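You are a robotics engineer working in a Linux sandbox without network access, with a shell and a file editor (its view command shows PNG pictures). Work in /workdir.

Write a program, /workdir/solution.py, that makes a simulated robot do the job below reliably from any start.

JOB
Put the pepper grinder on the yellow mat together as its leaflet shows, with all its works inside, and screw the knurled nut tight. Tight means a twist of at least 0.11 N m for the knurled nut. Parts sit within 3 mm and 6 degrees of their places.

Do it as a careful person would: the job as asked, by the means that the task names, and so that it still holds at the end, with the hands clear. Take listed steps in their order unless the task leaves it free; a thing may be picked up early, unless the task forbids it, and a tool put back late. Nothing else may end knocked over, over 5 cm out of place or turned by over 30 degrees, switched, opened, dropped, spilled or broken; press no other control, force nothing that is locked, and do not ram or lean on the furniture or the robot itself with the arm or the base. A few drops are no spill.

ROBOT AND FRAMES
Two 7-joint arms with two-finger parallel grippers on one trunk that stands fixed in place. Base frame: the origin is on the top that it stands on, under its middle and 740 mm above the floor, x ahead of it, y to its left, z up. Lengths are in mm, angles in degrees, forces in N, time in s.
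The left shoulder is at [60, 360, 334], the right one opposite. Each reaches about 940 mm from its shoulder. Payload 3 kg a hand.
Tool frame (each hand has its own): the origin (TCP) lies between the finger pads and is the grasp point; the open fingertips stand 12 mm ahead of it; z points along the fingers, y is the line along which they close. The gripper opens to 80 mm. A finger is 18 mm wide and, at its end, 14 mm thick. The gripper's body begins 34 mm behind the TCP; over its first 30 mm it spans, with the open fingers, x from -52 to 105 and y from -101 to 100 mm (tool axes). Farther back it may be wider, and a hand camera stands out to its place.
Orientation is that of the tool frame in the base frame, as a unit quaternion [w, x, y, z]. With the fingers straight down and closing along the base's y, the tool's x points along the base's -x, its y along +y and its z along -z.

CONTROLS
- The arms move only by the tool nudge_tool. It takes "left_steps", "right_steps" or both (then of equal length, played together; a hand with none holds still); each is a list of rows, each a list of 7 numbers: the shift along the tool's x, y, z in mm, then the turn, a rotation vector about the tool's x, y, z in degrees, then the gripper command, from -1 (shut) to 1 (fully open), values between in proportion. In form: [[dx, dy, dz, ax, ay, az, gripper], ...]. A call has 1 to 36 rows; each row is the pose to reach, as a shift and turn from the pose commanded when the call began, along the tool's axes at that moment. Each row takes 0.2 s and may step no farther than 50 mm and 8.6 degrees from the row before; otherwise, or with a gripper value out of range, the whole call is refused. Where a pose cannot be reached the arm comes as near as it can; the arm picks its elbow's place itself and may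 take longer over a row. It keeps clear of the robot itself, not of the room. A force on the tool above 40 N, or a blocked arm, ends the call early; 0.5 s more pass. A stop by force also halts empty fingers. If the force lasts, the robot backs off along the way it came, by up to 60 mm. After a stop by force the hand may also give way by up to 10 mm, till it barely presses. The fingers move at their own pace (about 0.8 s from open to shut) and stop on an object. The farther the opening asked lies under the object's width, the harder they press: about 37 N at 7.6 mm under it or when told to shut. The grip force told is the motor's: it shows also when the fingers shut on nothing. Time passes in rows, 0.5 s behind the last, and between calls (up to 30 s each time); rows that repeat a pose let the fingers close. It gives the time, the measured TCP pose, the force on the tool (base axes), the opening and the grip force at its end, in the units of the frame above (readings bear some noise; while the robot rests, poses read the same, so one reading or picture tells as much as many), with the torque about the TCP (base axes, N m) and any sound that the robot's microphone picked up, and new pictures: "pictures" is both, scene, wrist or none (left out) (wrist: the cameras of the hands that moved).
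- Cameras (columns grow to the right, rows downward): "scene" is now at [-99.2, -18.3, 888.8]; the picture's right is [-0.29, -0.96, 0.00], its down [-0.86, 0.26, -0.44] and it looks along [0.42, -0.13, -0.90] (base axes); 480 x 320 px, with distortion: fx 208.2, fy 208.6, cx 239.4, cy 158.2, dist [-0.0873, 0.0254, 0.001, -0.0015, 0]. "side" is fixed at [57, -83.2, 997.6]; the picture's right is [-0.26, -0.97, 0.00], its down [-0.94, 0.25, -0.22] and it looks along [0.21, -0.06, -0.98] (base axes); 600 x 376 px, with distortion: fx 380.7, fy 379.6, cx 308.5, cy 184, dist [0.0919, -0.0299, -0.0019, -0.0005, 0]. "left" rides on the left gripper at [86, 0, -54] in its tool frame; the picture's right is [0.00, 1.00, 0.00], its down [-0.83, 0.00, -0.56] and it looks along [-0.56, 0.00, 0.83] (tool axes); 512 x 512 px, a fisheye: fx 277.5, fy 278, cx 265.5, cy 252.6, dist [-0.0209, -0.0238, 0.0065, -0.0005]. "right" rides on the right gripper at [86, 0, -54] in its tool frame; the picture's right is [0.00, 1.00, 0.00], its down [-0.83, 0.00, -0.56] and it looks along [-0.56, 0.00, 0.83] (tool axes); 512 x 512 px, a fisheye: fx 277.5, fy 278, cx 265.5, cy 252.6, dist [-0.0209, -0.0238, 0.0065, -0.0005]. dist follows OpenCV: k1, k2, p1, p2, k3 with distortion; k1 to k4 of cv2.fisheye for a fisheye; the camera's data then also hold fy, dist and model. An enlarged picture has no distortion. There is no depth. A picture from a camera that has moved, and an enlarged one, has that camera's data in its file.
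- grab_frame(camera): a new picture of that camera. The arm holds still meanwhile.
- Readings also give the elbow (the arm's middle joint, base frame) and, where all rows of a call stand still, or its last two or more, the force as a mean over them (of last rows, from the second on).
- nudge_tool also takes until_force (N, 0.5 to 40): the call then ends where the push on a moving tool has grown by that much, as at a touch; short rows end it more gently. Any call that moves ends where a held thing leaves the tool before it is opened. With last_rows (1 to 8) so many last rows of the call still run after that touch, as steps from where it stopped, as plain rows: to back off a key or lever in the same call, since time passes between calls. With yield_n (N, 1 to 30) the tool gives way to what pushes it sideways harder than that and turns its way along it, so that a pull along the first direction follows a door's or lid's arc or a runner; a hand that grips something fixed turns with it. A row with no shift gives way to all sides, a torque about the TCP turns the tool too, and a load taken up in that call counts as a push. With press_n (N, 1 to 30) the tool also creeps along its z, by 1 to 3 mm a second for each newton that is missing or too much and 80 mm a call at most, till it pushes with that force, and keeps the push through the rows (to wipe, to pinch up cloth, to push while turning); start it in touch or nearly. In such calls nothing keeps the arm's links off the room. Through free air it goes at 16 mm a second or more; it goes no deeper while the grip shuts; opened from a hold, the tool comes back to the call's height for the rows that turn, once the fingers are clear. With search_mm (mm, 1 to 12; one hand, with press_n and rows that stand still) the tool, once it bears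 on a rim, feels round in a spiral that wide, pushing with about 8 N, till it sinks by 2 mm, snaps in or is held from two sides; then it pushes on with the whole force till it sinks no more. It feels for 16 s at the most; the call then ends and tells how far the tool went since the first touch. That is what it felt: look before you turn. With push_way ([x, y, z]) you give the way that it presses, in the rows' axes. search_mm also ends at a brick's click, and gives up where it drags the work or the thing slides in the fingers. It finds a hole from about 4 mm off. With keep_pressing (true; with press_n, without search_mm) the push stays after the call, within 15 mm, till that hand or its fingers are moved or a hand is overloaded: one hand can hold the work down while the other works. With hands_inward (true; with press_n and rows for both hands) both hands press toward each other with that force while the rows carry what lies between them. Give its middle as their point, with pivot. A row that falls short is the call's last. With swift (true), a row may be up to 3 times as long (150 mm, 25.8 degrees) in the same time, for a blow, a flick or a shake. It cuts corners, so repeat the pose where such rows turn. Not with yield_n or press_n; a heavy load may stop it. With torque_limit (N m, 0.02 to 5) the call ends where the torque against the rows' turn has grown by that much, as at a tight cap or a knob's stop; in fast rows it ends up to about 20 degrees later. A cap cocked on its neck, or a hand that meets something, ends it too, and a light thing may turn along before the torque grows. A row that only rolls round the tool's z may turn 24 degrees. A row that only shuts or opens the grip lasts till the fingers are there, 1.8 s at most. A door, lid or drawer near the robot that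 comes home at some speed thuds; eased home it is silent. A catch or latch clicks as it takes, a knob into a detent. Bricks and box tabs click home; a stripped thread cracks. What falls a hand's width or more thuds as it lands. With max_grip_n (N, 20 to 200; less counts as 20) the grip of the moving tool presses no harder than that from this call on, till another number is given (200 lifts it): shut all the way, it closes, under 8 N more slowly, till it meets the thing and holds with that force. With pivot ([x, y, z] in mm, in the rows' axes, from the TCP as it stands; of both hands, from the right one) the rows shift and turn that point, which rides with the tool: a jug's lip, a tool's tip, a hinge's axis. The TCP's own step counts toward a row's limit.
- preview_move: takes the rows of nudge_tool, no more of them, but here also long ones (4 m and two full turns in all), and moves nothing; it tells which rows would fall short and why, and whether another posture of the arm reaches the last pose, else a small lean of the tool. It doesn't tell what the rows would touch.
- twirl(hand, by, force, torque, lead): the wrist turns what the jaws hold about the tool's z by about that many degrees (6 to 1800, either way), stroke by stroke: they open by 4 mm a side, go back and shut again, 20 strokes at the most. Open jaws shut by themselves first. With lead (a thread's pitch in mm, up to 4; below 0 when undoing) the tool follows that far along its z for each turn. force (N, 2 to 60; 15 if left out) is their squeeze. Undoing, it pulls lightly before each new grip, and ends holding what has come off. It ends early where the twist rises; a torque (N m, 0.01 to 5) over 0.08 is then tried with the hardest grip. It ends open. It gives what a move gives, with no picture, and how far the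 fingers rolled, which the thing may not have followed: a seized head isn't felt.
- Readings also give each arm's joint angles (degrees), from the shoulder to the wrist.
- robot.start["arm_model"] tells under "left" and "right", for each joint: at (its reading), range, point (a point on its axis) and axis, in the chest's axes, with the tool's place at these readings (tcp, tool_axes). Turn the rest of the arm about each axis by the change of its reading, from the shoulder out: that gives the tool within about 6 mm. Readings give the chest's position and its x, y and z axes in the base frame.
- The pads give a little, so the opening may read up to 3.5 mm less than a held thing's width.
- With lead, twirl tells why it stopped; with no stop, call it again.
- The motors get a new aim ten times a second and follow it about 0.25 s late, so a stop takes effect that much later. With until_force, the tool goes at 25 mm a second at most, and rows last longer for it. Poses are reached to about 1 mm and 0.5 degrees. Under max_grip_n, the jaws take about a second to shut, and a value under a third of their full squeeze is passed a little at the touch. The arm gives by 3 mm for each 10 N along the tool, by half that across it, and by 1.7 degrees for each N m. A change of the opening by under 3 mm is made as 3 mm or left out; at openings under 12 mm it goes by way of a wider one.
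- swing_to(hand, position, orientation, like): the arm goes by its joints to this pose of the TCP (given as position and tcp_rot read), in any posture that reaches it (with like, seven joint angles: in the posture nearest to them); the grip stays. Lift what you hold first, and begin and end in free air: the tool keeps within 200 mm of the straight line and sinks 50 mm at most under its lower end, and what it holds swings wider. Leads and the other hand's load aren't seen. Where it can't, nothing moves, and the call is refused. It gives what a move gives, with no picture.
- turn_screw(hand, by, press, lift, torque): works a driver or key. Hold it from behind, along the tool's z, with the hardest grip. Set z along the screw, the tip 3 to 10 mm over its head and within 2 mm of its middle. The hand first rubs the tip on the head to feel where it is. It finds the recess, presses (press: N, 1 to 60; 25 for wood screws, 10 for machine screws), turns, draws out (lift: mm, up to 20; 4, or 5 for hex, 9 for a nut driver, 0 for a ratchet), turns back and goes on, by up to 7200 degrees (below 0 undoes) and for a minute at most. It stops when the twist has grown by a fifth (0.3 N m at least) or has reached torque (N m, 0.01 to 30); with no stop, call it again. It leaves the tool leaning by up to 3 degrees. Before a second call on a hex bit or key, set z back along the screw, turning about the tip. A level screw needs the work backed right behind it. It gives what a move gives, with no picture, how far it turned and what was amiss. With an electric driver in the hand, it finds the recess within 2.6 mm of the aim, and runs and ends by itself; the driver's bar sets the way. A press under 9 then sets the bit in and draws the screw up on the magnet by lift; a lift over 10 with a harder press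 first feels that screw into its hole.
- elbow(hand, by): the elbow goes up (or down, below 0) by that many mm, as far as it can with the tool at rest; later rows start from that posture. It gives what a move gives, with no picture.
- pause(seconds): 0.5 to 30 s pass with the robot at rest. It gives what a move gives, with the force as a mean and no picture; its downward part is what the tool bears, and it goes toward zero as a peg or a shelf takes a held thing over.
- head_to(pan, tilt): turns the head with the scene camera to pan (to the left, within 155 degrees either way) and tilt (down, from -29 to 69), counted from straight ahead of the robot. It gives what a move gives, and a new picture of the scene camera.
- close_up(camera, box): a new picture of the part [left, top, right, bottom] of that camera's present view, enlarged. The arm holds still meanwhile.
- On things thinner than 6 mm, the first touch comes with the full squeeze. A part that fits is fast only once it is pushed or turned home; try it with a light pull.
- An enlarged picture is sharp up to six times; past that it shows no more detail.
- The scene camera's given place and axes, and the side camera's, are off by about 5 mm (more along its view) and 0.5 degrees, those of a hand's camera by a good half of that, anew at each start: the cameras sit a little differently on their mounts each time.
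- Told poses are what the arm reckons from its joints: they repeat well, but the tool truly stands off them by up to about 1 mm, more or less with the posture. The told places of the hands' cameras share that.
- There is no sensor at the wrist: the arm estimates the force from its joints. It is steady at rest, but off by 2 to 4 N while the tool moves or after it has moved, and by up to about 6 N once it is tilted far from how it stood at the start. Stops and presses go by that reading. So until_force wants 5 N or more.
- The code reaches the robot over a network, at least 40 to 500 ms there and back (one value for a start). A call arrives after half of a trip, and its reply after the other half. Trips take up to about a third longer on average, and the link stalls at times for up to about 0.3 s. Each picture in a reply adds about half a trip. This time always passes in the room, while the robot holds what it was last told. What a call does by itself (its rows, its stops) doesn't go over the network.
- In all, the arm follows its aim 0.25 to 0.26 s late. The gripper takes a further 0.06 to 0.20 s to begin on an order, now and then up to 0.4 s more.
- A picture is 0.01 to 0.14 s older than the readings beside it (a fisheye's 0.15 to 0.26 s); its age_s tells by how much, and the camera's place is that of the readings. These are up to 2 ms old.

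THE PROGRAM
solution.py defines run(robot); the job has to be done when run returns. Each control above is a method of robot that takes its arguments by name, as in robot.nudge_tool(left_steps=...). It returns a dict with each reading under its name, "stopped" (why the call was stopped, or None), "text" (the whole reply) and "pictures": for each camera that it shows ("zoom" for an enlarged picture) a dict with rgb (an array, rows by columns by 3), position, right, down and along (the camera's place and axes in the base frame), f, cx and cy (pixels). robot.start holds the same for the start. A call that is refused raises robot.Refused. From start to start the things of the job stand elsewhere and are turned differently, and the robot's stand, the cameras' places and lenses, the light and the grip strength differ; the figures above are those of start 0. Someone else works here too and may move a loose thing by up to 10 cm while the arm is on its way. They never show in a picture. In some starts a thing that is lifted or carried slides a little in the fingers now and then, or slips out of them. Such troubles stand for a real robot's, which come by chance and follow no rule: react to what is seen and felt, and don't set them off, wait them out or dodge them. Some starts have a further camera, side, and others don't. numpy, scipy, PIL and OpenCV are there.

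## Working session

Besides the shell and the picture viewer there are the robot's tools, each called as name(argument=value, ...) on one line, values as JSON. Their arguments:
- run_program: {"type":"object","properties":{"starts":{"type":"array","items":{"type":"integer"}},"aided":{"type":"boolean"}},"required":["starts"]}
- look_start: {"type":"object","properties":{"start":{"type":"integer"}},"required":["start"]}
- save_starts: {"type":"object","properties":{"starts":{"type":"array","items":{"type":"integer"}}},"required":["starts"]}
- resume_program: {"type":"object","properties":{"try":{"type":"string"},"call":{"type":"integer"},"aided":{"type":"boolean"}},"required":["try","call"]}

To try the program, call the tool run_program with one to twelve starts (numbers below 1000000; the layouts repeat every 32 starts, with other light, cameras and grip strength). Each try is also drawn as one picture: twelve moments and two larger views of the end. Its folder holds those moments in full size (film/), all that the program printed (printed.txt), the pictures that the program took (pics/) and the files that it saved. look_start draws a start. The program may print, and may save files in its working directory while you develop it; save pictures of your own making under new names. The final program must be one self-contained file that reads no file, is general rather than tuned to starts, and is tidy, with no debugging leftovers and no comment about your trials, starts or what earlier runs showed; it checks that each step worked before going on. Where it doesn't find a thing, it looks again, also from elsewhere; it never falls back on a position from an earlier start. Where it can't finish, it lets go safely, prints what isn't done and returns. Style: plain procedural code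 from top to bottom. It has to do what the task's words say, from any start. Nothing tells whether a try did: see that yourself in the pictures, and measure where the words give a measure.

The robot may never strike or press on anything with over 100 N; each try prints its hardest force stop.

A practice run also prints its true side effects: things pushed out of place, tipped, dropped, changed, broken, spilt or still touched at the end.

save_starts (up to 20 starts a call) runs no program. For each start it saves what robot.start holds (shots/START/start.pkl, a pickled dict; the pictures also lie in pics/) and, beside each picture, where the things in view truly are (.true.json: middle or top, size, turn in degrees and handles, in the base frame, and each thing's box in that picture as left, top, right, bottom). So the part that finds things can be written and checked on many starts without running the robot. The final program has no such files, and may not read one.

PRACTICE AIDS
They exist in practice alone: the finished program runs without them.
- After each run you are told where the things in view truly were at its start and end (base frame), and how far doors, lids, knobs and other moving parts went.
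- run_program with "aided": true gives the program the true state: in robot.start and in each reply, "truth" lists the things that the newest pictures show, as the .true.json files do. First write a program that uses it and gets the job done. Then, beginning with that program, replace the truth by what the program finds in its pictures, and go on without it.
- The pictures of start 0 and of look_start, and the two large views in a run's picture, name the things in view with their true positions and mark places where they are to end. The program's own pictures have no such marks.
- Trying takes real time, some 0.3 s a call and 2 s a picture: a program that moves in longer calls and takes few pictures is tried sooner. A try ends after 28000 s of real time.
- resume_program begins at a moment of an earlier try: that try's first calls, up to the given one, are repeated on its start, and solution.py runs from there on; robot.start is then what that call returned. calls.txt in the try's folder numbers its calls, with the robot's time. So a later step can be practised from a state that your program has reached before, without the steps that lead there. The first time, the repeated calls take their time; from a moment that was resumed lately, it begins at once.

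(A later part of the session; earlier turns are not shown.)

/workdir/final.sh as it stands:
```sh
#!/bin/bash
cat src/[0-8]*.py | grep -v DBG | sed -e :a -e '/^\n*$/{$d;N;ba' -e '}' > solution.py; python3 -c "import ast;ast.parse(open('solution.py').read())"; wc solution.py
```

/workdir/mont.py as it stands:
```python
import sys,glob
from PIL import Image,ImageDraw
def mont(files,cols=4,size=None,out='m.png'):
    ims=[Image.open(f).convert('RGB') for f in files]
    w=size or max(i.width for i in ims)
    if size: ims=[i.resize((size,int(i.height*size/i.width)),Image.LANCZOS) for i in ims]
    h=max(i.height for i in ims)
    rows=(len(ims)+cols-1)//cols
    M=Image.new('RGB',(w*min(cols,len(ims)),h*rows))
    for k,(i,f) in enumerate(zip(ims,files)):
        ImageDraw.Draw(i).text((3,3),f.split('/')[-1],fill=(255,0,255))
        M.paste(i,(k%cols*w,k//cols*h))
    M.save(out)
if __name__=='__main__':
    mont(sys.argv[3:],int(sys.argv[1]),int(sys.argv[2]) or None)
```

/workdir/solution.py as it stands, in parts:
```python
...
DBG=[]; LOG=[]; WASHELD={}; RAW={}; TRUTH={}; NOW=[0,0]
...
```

resume_program(try="072_start38", call=119, aided=true)

```text
start 38: the program ran to its end; ended at 381 s after 104 calls; force stops 0; side effects: none; picture: runs/073_start38/film.png
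truly, at the start (base frame, mm): grinder spindle middle [441.0, -198.0, 67.0], turned 134.0 degrees; grinding cone middle [253.0, -357.0, 9.0], turned -52.0 degrees; grinding ring middle [457.0, -377.0, 9.0], turned 72.0 degrees; grinder spring middle [266.0, -253.0, 10.0], turned -96.0 degrees; grinder body middle [165.0, -126.0, 43.0], turned 140.0 degrees; guide bush middle [332.0, -355.0, 6.0], turned -77.0 degrees; grinder head middle [440.0, -54.0, 18.0], turned 104.0 degrees; knurled nut middle [213.0, -264.0, 9.0], turned -80.0 degrees; leaflet middle [625.0, -179.0, 133.0], turned -91.0 degrees; cheese slate middle [425.0, 95.0, 7.0], turned -90.0 degrees; goat cheese box middle [425.0, 180.0, 14.0], turned -80.0 degrees; leaflet middle [634.0, 295.0, 133.0], turned -90.0 degrees; cheese safe roof middle [290.0, 132.0, 16.0], turned -90.0 degrees
truly, at the end (base frame, mm): grinder spindle middle [412.0, -187.0, 67.0], turned 18.0 degrees; grinding cone middle [412.0, -188.0, 15.0], turned -72.0 degrees; grinding ring middle [412.0, -188.0, 15.0], turned 169.0 degrees; grinder spring middle [266.0, -253.0, 10.0], turned -96.0 degrees; grinder body middle [165.0, -126.0, 43.0], turned 140.0 degrees; guide bush middle [332.0, -355.0, 6.0], turned -77.0 degrees; grinder head middle [440.0, -54.0, 18.0], turned 104.0 degrees; knurled nut middle [213.0, -264.0, 9.0], turned -80.0 degrees; leaflet middle [625.0, -179.0, 133.0], turned -91.0 degrees; gauze panel middle [346.0, 450.0, 48.0], turned -90.0 degrees; gauze panel middle [388.0, 450.0, 48.0], turned -90.0 degrees; gauze panel middle [304.0, 450.0, 48.0], turned -90.0 degrees; gauze panel middle [262.0, 450.0, 48.0], turned -90.0 degrees; cheese safe frame middle [328.0, 295.0, 57.0], turned -90.0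 degrees; cheese slate middle [425.0, 95.0, 7.0], turned -90.0 degrees; panel holder middle [325.0, 450.0, 9.0], turned -90.0 degrees
[71] OUT done cone {'spindle': array([ 412., -187.,   67.,   18.,    0.]), 'cone': array([ 412., -188.,   15.,  -72.,    0.]), 'ring': array([ 457., -377.,    9.,   72.,    0.
[102] OUT done ring {'spindle': array([ 412., -187.,   67.,   18.,    0.]), 'cone': array([ 412., -188.,   15.,  -72.,    0.]), 'ring': array([ 412., -188.,   15.,  169.,    0.
[104] calls 104 cpu 19.017047355
```

```bash
cd /workdir && ./final.sh && cp solution.py old/final_v6.py && python3 -m pyflakes solution.py; grep -c "DBG\|pickle\|open(" solution.py; grep -v "cand\|\[ *[0-9]*\. " /tmp/o38_253.txt
```

```text
 1762 11696 90167 solution.py
0
   bush [ 331.73 -354.7     0.29    0.      0.      0.04]
   cone [ 457.12 -378.22   17.3   167.59   65.67 -137.19]
   head [439.29 -55.35   0.29   0.    -0.    -0.08]
   body [ 166.46 -126.1     0.29    0.      0.      0.24]
   spring [ 267.13 -253.29   -0.2     0.      0.     -0.07]
   nut [ 213.46 -263.33    0.29   -0.      0.     -0.11]
   spindle [ 469.79 -180.57    0.29    0.     -0.     46.01]
python3.13: No module named pyflakes
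```

run_program(starts=[40,43,45,48,49,50,53,55,57,134], aided=false)

```text
start 40: the program ran to its end; ended at 1125 s after 605 calls; force stops 0; side effects: none; picture: runs/074_start40/film.png
truly, at the start (base frame, mm): grinder spindle middle [195.0, -631.0, 67.0], turned -170.0 degrees; grinding cone middle [389.0, -569.0, 9.0], turned 58.0 degrees; grinding ring middle [314.0, -384.0, 9.0], turned -136.0 degrees; grinder spring middle [300.0, -283.0, 10.0], turned 96.0 degrees; grinder body middle [351.0, -481.0, 43.0], turned 22.0 degrees; guide bush middle [477.0, -580.0, 6.0], turned -83.0 degrees; grinder head middle [438.0, -436.0, 18.0], turned -63.0 degrees; knurled nut middle [270.0, -662.0, 9.0], turned 13.0 degrees; leaflet middle [634.0, -5.0, 133.0], turned -90.0 degrees; goat cheese box middle [425.0, -120.0, 14.0], turned -80.0 degrees; gauze panel middle [388.0, 150.0, 48.0], turned -90.0 degrees; cheese safe frame middle [328.0, -5.0, 57.0], turned -90.0 degrees; cheese slate middle [425.0, -205.0, 7.0], turned -90.0 degrees; gauze panel middle [346.0, 150.0, 48.0], turned -90.0 degrees; leaflet middle [630.0, -449.0, 133.0], turned -87.0 degrees; gauze panel middle [304.0, 150.0, 48.0], turned -90.0 degrees
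truly, at the end (base frame, mm): grinder spindle middle [347.0, -634.0, 67.0], turned 116.0 degrees; grinding cone middle [347.0, -634.0, 15.0], turned -154.0 degrees; grinding ring middle [347.0, -634.0, 15.0], turned -9.0 degrees; grinder spring middle [347.0, -634.0, 33.0], turned -112.0 degrees; grinder body middle [347.0, -634.0, 49.0], turned -89.0 degrees; guide bush middle [347.0, -635.0, 92.0], turned -152.0 degrees; grinder head middle [347.0, -634.0, 110.0], turned -155.0 degrees; knurled nut middle [347.0, -634.0, 136.0], turned 93.0 degrees; leaflet middle [630.0, -449.0, 133.0], turned -87.0 degrees; gauze panel middle [346.0, 150.0, 48.0], turned -90.0 degrees; gauze panel middle [388.0, 150.0, 48.0], turned -90.0 degrees; gauze panel middle [304.0, 150.0, 48.0], turned -90.0 degrees; gauze panel middle [262.0, 150.0, 48.0], turned -90.0 degrees
Looking round again: the nut is not where it was.
The pepper grinder is put together and its nut is tight.

start 43: the program ran to its end; ended at 1153 s after 607 calls; force stops 0; side effects: none; picture: runs/074_start43/film.png
truly, at the start (base frame, mm): grinder spindle middle [260.0, -468.0, 67.0], turned -178.0 degrees; grinding cone middle [318.0, -288.0, 9.0], turned 27.0 degrees; grinding ring middle [393.0, -280.0, 9.0], turned -31.0 degrees; grinder spring middle [247.0, -235.0, 10.0], turned 24.0 degrees; grinder body middle [362.0, -378.0, 43.0], turned 80.0 degrees; guide bush middle [482.0, -434.0, 6.0], turned -109.0 degrees; grinder head middle [402.0, -209.0, 18.0], turned 173.0 degrees; knurled nut middle [431.0, -406.0, 9.0], turned -129.0 degrees; cheese slate middle [425.0, -5.0, 7.0], turned -90.0 degrees; goat cheese box middle [425.0, 80.0, 14.0], turned -80.0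 degrees; leaflet middle [634.0, 195.0, 133.0], turned -90.0 degrees; leaflet middle [638.0, -294.0, 133.0], turned -91.0 degrees; cheese safe roof middle [290.0, 32.0, 16.0], turned -90.0 degrees; cheese safe frame middle [328.0, 195.0, 57.0], turned -90.0 degrees
truly, at the end (base frame, mm): grinder spindle middle [432.0, -150.0, 67.0], turned -36.0 degrees; grinding cone middle [432.0, -150.0, 15.0], turned 144.0 degrees; grinding ring middle [431.0, -150.0, 15.0], turned 172.0 degrees; grinder spring middle [431.0, -150.0, 33.0], turned -157.0 degrees; grinder body middle [431.0, -150.0, 49.0], turned 35.0 degrees; guide bush middle [431.0, -150.0, 92.0], turned -158.0 degrees; grinder head middle [432.0, -150.0, 110.0], turned 53.0 degrees; knurled nut middle [432.0, -150.0, 136.0], turned -37.0 degrees; cheese slate middle [425.0, -5.0, 7.0], turned -90.0 degrees; cheese safe roof middle [290.0, 32.0, 16.0], turned -90.0 degrees; goat cheese box middle [425.0, 80.0, 14.0], turned -80.0 degrees; gauze panel middle [346.0, 350.0, 48.0], turned -90.0 degrees; gauze panel middle [388.0, 350.0, 48.0], turned -90.0 degrees; gauze panel middle [304.0, 350.0, 48.0], turned -90.0 degrees; leaflet middle [638.0, -294.0, 133.0], turned -91.0 degrees; gauze panel middle [262.0, 350.0, 48.0], turned -90.0 degrees
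Looking round again: the cone is not where it was.
The pepper grinder is put together and its nut is tight.

start 45: the program ran to its end; ended at 1407 s after 686 calls; force stops 0; side effects: none; picture: runs/074_start45/film.png
truly, at the start (base frame, mm): grinder spindle middle [414.0, -248.0, 67.0], turned -14.0 degrees; grinding cone middle [133.0, -478.0, 9.0], turned 8.0 degrees; grinding ring middle [403.0, -393.0, 9.0], turned 141.0 degrees; grinder spring middle [428.0, -319.0, 10.0], turned 21.0 degrees; grinder body middle [429.0, -505.0, 43.0], turned 0.0 degrees; guide bush middle [297.0, -545.0, 6.0], turned -24.0 degrees; grinder head middle [276.0, -385.0, 18.0], turned -108.0 degrees; knurled nut middle [359.0, -482.0, 9.0], turned -125.0 degrees; leaflet middle [634.0, 95.0, 133.0], turned -90.0 degrees; leaflet middle [632.0, -350.0, 133.0], turned -91.0 degrees; goat cheese box middle [425.0, -20.0, 14.0], turned -80.0 degrees; cheese slate middle [425.0, -105.0, 7.0], turned -90.0 degrees; leaflet middle [951.0, -95.0, 133.0], turned 90.0 degrees; cheese safe frame middle [328.0, 95.0, 57.0], turned -90.0 degrees
truly, at the end (base frame, mm): grinder spindle middle [410.0, -240.0, 67.0], turned -88.0 degrees; grinding cone middle [410.0, -240.0, 15.0], turned -87.0 degrees; grinding ring middle [410.0, -240.0, 15.0], turned 70.0 degrees; grinder spring middle [410.0, -240.0, 33.0], turned -31.0 degrees; grinder body middle [410.0, -240.0, 49.0], turned 71.0 degrees; guide bush middle [410.0, -240.0, 92.0], turned -123.0 degrees; grinder head middle [410.0, -240.0, 110.0], turned -179.0 degrees; knurled nut middle [410.0, -240.0, 136.0], turned -68.0 degrees; cheese slate middle [425.0, -105.0, 7.0], turned -90.0 degrees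; cheese safe roof middle [290.0, -68.0, 16.0], turned -90.0 degrees; goat cheese box middle [425.0, -20.0, 14.0], turned -80.0 degrees; leaflet middle [632.0, -350.0, 133.0], turned -91.0 degrees; gauze panel middle [346.0, 250.0, 48.0], turned -90.0 degrees; gauze panel middle [388.0, 250.0, 48.0], turned -90.0 degrees; gauze panel middle [304.0, 250.0, 48.0], turned -90.0 degrees; gauze panel middle [262.0, 250.0, 48.0], turned -90.0 degrees
Looking round again: the body is not where it was.
Looking round again: the head slipped out of the fingers.
Looking round again: the nut slipped out of the fingers.
The pepper grinder is put together and its nut is tight.

start 48: the program ran to its end; ended at 1136 s after 606 calls; force stops 0; side effects: none; picture: runs/074_start48/film.png
truly, at the start (base frame, mm): grinder spindle middle [338.0, -108.0, 67.0], turned -150.0 degrees; grinding cone middle [412.0, -93.0, 9.0], turned -51.0 degrees; grinding ring middle [343.0, -288.0, 9.0], turned 36.0 degrees; grinder spring middle [184.0, -124.0, 10.0], turned -35.0 degrees; grinder body middle [158.0, -53.0, 43.0], turned -137.0 degrees; guide bush middle [171.0, -395.0, 6.0], turned -170.0 degrees; grinder head middle [260.0, -330.0, 18.0], turned 1.0 degrees; knurled nut middle [229.0, -157.0, 9.0], turned 177.0 degrees; leaflet middle [571.0, -222.0, 133.0], turned -90.0 degrees; leaflet middle [584.0, 245.0, 133.0], turned -90.0 degrees; leaflet middle [901.0, 55.0, 133.0], turned 90.0 degrees; cheese slate middle [375.0, 45.0, 7.0], turned -90.0 degrees; goat cheese box middle [375.0, 130.0, 14.0], turned -80.0 degrees
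truly, at the end (base frame, mm): grinder spindle middle [336.0, -106.0, 67.0], turned 63.0 degrees; grinding cone middle [336.0, -106.0, 15.0], turned -116.0 degrees; grinding ring middle [336.0, -106.0, 15.0], turned -89.0 degrees; grinder spring middle [336.0, -106.0, 33.0], turned -105.0 degrees; grinder body middle [336.0, -106.0, 49.0], turned 27.0 degrees; guide bush middle [336.0, -106.0, 92.0], turned 73.0 degrees; grinder head middle [336.0, -106.0, 110.0], turned 153.0 degrees; knurled nut middle [336.0, -106.0, 136.0], turned -141.0 degrees; cheese slate middle [375.0, 45.0, 7.0], turned -90.0 degrees; cheese safe roof middle [240.0, 82.0, 16.0], turned -90.0 degrees; goat cheese box middle [375.0, 130.0, 14.0], turned -80.0 degrees; gauze panel middle [338.0, 400.0, 48.0], turned -90.0 degrees; gauze panel middle [296.0, 400.0, 48.0], turned -90.0 degrees; leaflet middle [571.0, -222.0, 133.0], turned -90.0 degrees; gauze panel middle [254.0, 400.0, 48.0], turned -90.0 degrees; gauze panel middle [212.0, 400.0, 48.0], turned -90.0 degrees
Looking round again: the head had to make way.
The pepper grinder is put together and its nut is tight.

start 49: the program ran to its end; ended at 1160 s after 616 calls; force stops 1, the hardest at 40 N; side effects: none; picture: runs/074_start49/film.png
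truly, at the start (base frame, mm): grinder spindle middle [345.0, -250.0, 67.0], turned -6.0 degrees; grinding cone middle [281.0, -485.0, 9.0], turned 27.0 degrees; grinding ring middle [470.0, -444.0, 9.0], turned 63.0 degrees; grinder spring middle [229.0, -178.0, 10.0], turned -36.0 degrees; grinder body middle [88.0, -198.0, 43.0], turned 19.0 degrees; guide bush middle [263.0, -227.0, 6.0], turned -89.0 degrees; grinder head middle [408.0, -353.0, 18.0], turned -180.0 degrees; knurled nut middle [470.0, -320.0, 9.0], turned 107.0 degrees; leaflet middle [634.0, 195.0, 133.0], turned -90.0 degrees; cheese slate middle [425.0, -5.0, 7.0], turned -90.0 degrees; goat cheese box middle [425.0, 80.0, 14.0], turned -80.0 degrees; leaflet middle [631.0, -272.0, 133.0], turned -87.0 degrees; cheese safe roof middle [290.0, 32.0, 16.0], turned -90.0 degrees; cheese safe frame middle [328.0, 195.0, 57.0], turned -90.0 degrees; leaflet middle [951.0, 5.0, 133.0], turned 90.0 degrees
truly, at the end (base frame, mm): grinder spindle middle [414.0, -183.0, 67.0], turned -123.0 degrees; grinding cone middle [414.0, -183.0, 15.0], turned -33.0 degrees; grinding ring middle [413.0, -182.0, 15.0], turned -117.0 degrees; grinder spring middle [414.0, -183.0, 33.0], turned 95.0 degrees; grinder body middle [413.0, -182.0, 49.0], turned -151.0 degrees; guide bush middle [413.0, -183.0, 92.0], turned 119.0 degrees; grinder head middle [413.0, -183.0, 110.0], turned 146.0 degrees; knurled nut middle [414.0, -183.0, 136.0], turned 180.0 degrees; cheese slate middle [425.0, -5.0, 7.0], turned -90.0 degrees; cheese safe roof middle [290.0, 32.0, 16.0], turned -90.0 degrees; leaflet middle [631.0, -272.0, 133.0], turned -87.0 degrees; goat cheese box middle [425.0, 80.0, 14.0], turned -80.0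 degrees; gauze panel middle [346.0, 350.0, 48.0], turned -90.0 degrees; gauze panel middle [388.0, 350.0, 48.0], turned -90.0 degrees; gauze panel middle [304.0, 350.0, 48.0], turned -90.0 degrees; gauze panel middle [262.0, 350.0, 48.0], turned -90.0 degrees
Looking round again: the ring is not where it was.
Looking round again: the ring slipped out of the fingers.
The pepper grinder is put together and its nut is tight.

start 50: the program ran to its end; ended at 1094 s after 547 calls; force stops 0; side effects: none; picture: runs/074_start50/film.png
truly, at the start (base frame, mm): grinder spindle middle [354.0, -580.0, 67.0], turned 177.0 degrees; grinding cone middle [424.0, -429.0, 9.0], turned -49.0 degrees; grinding ring middle [312.0, -448.0, 9.0], turned 151.0 degrees; grinder spring middle [390.0, -335.0, 10.0], turned 160.0 degrees; grinder body middle [265.0, -333.0, 43.0], turned -137.0 degrees; guide bush middle [225.0, -468.0, 6.0], turned 31.0 degrees; grinder head middle [150.0, -563.0, 18.0], turned -173.0 degrees; knurled nut middle [277.0, -674.0, 9.0], turned 0.0 degrees; leaflet middle [634.0, -5.0, 133.0], turned -90.0 degrees; goat cheese box middle [425.0, -120.0, 14.0], turned -80.0 degrees; gauze panel middle [388.0, 150.0, 48.0], turned -90.0 degrees; cheese safe frame middle [328.0, -5.0, 57.0], turned -90.0 degrees; gauze panel middle [346.0, 150.0, 48.0], turned -90.0 degrees; cheese slate middle [425.0, -205.0, 7.0], turned -90.0 degrees; gauze panel middle [304.0, 150.0, 48.0], turned -90.0 degrees; panel holder middle [325.0, 150.0, 9.0], turned -90.0 degrees
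truly, at the end (base frame, mm): grinder spindle middle [353.0, -579.0, 67.0], turned 46.0 degrees; grinding cone middle [353.0, -579.0, 15.0], turned 137.0 degrees; grinding ring middle [353.0, -578.0, 15.0], turned 16.0 degrees; grinder spring middle [353.0, -579.0, 33.0], turned -37.0 degrees; grinder body middle [353.0, -578.0, 49.0], turned 47.0 degrees; guide bush middle [353.0, -579.0, 92.0], turned -128.0 degrees; grinder head middle [353.0, -579.0, 110.0], turned 45.0 degrees; knurled nut middle [353.0, -579.0, 136.0], turned -83.0 degrees; leaflet middle [620.0, -476.0, 133.0], turned -85.0 degrees; gauze panel middle [346.0, 150.0, 48.0], turned -90.0 degrees; gauze panel middle [388.0, 150.0, 48.0], turned -90.0 degrees; gauze panel middle [304.0, 150.0, 48.0], turned -90.0 degrees; cheese slate middle [425.0, -205.0, 7.0], turned -90.0 degrees; gauze panel middle [262.0, 150.0, 48.0], turned -90.0 degrees
The pepper grinder is put together and its nut is tight.

start 53: the program ran to its end; ended at 1041 s after 532 calls; force stops 0; side effects: none; picture: runs/074_start53/film.png
truly, at the start (base frame, mm): grinder spindle middle [392.0, -295.0, 67.0], turned 65.0 degrees; grinding cone middle [262.0, -325.0, 9.0], turned -44.0 degrees; grinding ring middle [144.0, -602.0, 9.0], turned 32.0 degrees; grinder spring middle [370.0, -402.0, 10.0], turned -28.0 degrees; grinder body middle [283.0, -477.0, 43.0], turned -166.0 degrees; guide bush middle [449.0, -580.0, 6.0], turned -107.0 degrees; grinder head middle [466.0, -661.0, 18.0], turned -124.0 degrees; knurled nut middle [475.0, -400.0, 9.0], turned 70.0 degrees; leaflet middle [634.0, -5.0, 133.0], turned -90.0 degrees; leaflet middle [634.0, -500.0, 133.0], turned -90.0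 degrees; goat cheese box middle [425.0, -120.0, 14.0], turned -80.0 degrees; cheese slate middle [425.0, -205.0, 7.0], turned -90.0 degrees; cheese safe frame middle [328.0, -5.0, 57.0], turned -90.0 degrees; gauze panel middle [388.0, 150.0, 48.0], turned -90.0 degrees; cheese safe roof middle [290.0, -168.0, 16.0], turned -90.0 degrees; gauze panel middle [346.0, 150.0, 48.0], turned -90.0 degrees
truly, at the end (base frame, mm): grinder spindle middle [399.0, -518.0, 67.0], turned 22.0 degrees; grinding cone middle [399.0, -518.0, 15.0], turned 113.0 degrees; grinding ring middle [400.0, -519.0, 15.0], turned -47.0 degrees; grinder spring middle [399.0, -518.0, 33.0], turned 85.0 degrees; grinder body middle [399.0, -518.0, 49.0], turned 54.0 degrees; guide bush middle [400.0, -518.0, 93.0], turned 73.0 degrees; grinder head middle [399.0, -518.0, 110.0], turned 21.0 degrees; knurled nut middle [399.0, -518.0, 136.0], turned 42.0 degrees; leaflet middle [634.0, -500.0, 133.0], turned -90.0 degrees; cheese slate middle [425.0, -205.0, 7.0], turned -90.0 degrees; gauze panel middle [346.0, 150.0, 48.0], turned -90.0 degrees; gauze panel middle [388.0, 150.0, 48.0], turned -90.0 degrees; gauze panel middle [304.0, 150.0, 48.0], turned -90.0 degrees; cheese safe roof middle [290.0, -168.0, 16.0], turned -90.0 degrees; gauze panel middle [262.0, 150.0, 48.0], turned -90.0 degrees; goat cheese box middle [425.0, -120.0, 14.0], turned -80.0 degrees
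Looking round again: the spindle slipped out of the fingers.
The pepper grinder is put together and its nut is tight.

start 55: the program ran to its end; ended at 1293 s after 627 calls; force stops 0; side effects: none; picture: runs/074_start55/film.png
truly, at the start (base frame, mm): grinder spindle middle [358.0, -263.0, 67.0], turned 17.0 degrees; grinding cone middle [173.0, -267.0, 9.0], turned -55.0 degrees; grinding ring middle [432.0, 6.0, 9.0], turned -83.0 degrees; grinder spring middle [241.0, -236.0, 10.0], turned 128.0 degrees; grinder body middle [266.0, -121.0, 43.0], turned 101.0 degrees; guide bush middle [333.0, -179.0, 6.0], turned -121.0 degrees; grinder head middle [447.0, -292.0, 18.0], turned -130.0 degrees; knurled nut middle [291.0, -318.0, 9.0], turned 121.0 degrees; leaflet middle [633.0, -182.0, 133.0], turned -92.0 degrees; cheese slate middle [425.0, 95.0, 7.0], turned -90.0 degrees; goat cheese box middle [425.0, 180.0, 14.0], turned -80.0 degrees; leaflet middle [634.0, 295.0, 133.0], turned -90.0 degrees; cheese safe roof middle [290.0, 132.0, 16.0], turned -90.0 degrees
truly, at the end (base frame, mm): grinder spindle middle [412.0, -108.0, 67.0], turned -70.0 degrees; grinding cone middle [412.0, -108.0, 15.0], turned -163.0 degrees; grinding ring middle [412.0, -108.0, 15.0], turned -167.0 degrees; grinder spring middle [412.0, -108.0, 33.0], turned 50.0 degrees; grinder body middle [412.0, -108.0, 49.0], turned 126.0 degrees; guide bush middle [412.0, -108.0, 92.0], turned -98.0 degrees; grinder head middle [411.0, -108.0, 110.0], turned -70.0 degrees; knurled nut middle [412.0, -108.0, 136.0], turned -164.0 degrees; cheese slate middle [425.0, 95.0, 7.0], turned -90.0 degrees; leaflet middle [633.0, -182.0, 133.0], turned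 -92.0 degrees; cheese safe roof middle [290.0, 132.0, 16.0], turned -90.0 degrees; goat cheese box middle [425.0, 180.0, 14.0], turned -80.0 degrees; gauze panel middle [346.0, 450.0, 48.0], turned -90.0 degrees; gauze panel middle [388.0, 450.0, 48.0], turned -90.0 degrees; gauze panel middle [304.0, 450.0, 48.0], turned -90.0 degrees; gauze panel middle [262.0, 450.0, 48.0], turned -90.0 degrees
Looking round again: the body had to make way.
The pepper grinder is put together and its nut is tight.

start 57: the program ran to its end; ended at 1514 s after 840 calls; force stops 0; side effects: none; picture: runs/074_start57/film.png
truly, at the start (base frame, mm): grinder spindle middle [371.0, -219.0, 67.0], turned 113.0 degrees; grinding cone middle [221.0, -102.0, 9.0], turned 72.0 degrees; grinding ring middle [283.0, -292.0, 9.0], turned -161.0 degrees; grinder spring middle [233.0, -242.0, 10.0], turned -24.0 degrees; grinder body middle [333.0, -379.0, 43.0], turned -146.0 degrees; guide bush middle [375.0, -99.0, 6.0], turned 160.0 degrees; grinder head middle [277.0, -165.0, 18.0], turned -169.0 degrees; knurled nut middle [276.0, -238.0, 9.0], turned 19.0 degrees; leaflet middle [614.0, -150.0, 133.0], turned -92.0 degrees; cheese slate middle [425.0, 95.0, 7.0], turned -90.0 degrees; goat cheese box middle [425.0, 180.0, 14.0], turned -80.0 degrees
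truly, at the end (base frame, mm): grinder spindle middle [413.0, -216.0, 67.0], turned 24.0 degrees; grinding cone middle [413.0, -216.0, 15.0], turned -67.0 degrees; grinding ring middle [413.0, -216.0, 15.0], turned 14.0 degrees; grinder spring middle [413.0, -216.0, 33.0], turned -85.0 degrees; grinder body middle [413.0, -217.0, 49.0], turned 80.0 degrees; guide bush middle [413.0, -217.0, 92.0], turned -17.0 degrees; grinder head middle [413.0, -216.0, 110.0], turned -67.0 degrees; knurled nut middle [413.0, -216.0, 136.0], turned 21.0 degrees; leaflet middle [614.0, -150.0, 133.0], turned -92.0 degrees; gauze panel middle [346.0, 450.0, 48.0], turned -90.0 degrees; gauze panel middle [388.0, 450.0, 48.0], turned -90.0 degrees; gauze panel middle [304.0, 450.0, 48.0], turned -90.0 degrees; gauze panel middle [262.0, 450.0, 48.0], turned -90.0 degrees; cheese slate middle [425.0, 95.0, 7.0], turned -90.0 degrees; cheese safe frame middle [328.0, 295.0, 57.0], turned -90.0 degrees; panel holder middle [325.0, 450.0, 9.0], turned -90.0 degrees
Looking round again: the cone slipped out of the fingers.
Looking round again: the head slipped out of the fingers.
Looking round again: the toppled head has been turned.
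Looking round again: the head slipped out of the fingers.
Looking round again: the head slipped out of the fingers.
Looking round again: the head slipped out of the fingers.
The pepper grinder is put together and its nut is tight.

start 134: the program ran to its end; ended at 1166 s after 577 calls; force stops 0; side effects: none; picture: runs/074_start134/film.png
truly, at the start (base frame, mm): grinder spindle middle [441.0, -198.0, 67.0], turned 134.0 degrees; grinding cone middle [253.0, -357.0, 9.0], turned -52.0 degrees; grinding ring middle [457.0, -377.0, 9.0], turned 72.0 degrees; grinder spring middle [266.0, -253.0, 10.0], turned -96.0 degrees; grinder body middle [165.0, -126.0, 43.0], turned 140.0 degrees; guide bush middle [332.0, -355.0, 6.0], turned -77.0 degrees; grinder head middle [440.0, -54.0, 18.0], turned 104.0 degrees; knurled nut middle [213.0, -264.0, 9.0], turned -80.0 degrees; leaflet middle [625.0, -179.0, 133.0], turned -91.0 degrees; cheese slate middle [425.0, 95.0, 7.0], turned -90.0 degrees; goat cheese box middle [425.0, 180.0, 14.0], turned -80.0 degrees; leaflet middle [634.0, 295.0, 133.0], turned -90.0 degrees
truly, at the end (base frame, mm): grinder spindle middle [436.0, -194.0, 67.0], turned 9.0 degrees; grinding cone middle [436.0, -193.0, 15.0], turned -171.0 degrees; grinding ring middle [435.0, -193.0, 15.0], turned 20.0 degrees; grinder spring middle [436.0, -193.0, 33.0], turned -158.0 degrees; grinder body middle [435.0, -193.0, 49.0], turned 33.0 degrees; guide bush middle [436.0, -194.0, 93.0], turned -118.0 degrees; grinder head middle [436.0, -194.0, 110.0], turned 8.0 degrees; knurled nut middle [436.0, -194.0, 136.0], turned -180.0 degrees; leaflet middle [625.0, -179.0, 133.0], turned -91.0 degrees;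 cheese slate middle [425.0, 95.0, 7.0], turned -90.0 degrees; gauze panel middle [346.0, 450.0, 48.0], turned -90.0 degrees; gauze panel middle [388.0, 450.0, 48.0], turned -90.0 degrees; gauze panel middle [304.0, 450.0, 48.0], turned -90.0 degrees; gauze panel middle [262.0, 450.0, 48.0], turned -90.0 degrees; cheese safe frame middle [328.0, 295.0, 57.0], turned -90.0 degrees; cheese safe roof middle [290.0, 132.0, 16.0], turned -90.0 degrees
Looking round again: the ring is not where it was.
The pepper grinder is put together and its nut is tight.
```

```bash
cd /workdir && cmp solution.py old/final_v6.py && cmp solution.py runs/074_start134/solution.py && echo "solution.py is the version that was tried" && python mont.py 5 320 $(for d in runs/074_start*; do ls $d/film/*.png | sort | tail -1; done) && cat src/60_nut.py | sed -n '/^def screw_nut/,$p'
```

```text
solution.py is the version that was tried
def screw_nut(job, arm):
    """Runs the nut down stroke by stroke, then tightens it against the grinder's grip on the mat."""
    for stroke in range(12):
        if stroke == 5:
            square_head(job, arm)
        if look_at_nut(job, arm) < 0.6 and stroke > 6:
            break
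        grip_nut(job, arm, 2.5)
        wind(job, arm, arm.aim, STROKE, STROKE / 360 * PITCH)
        release_nut(job, arm)
    twists, sink, deepest = [], 9.5, 12
    for _ in range(12):
        twist = tighten(job, arm, sink)
        print('DBG net', twist, sink)
        if twist is None:
            sink = deepest = sink - 0.6
            continue
        twists.append(twist)
        if surely_tight(twists) and look_at_nut(job, arm) < 2:
            return
        sink = min(sink + 0.5 * (twist < TIGHT + TWIST_DOUBT), deepest)
    raise GiveUp("the knurled nut doesn't get tight")
```

View /workdir/m.png

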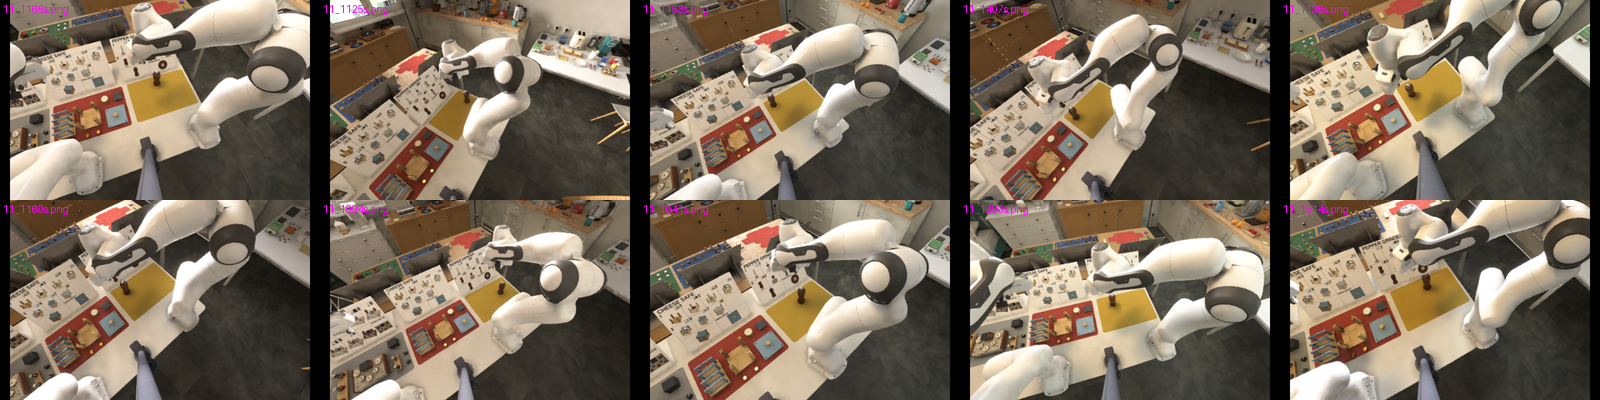

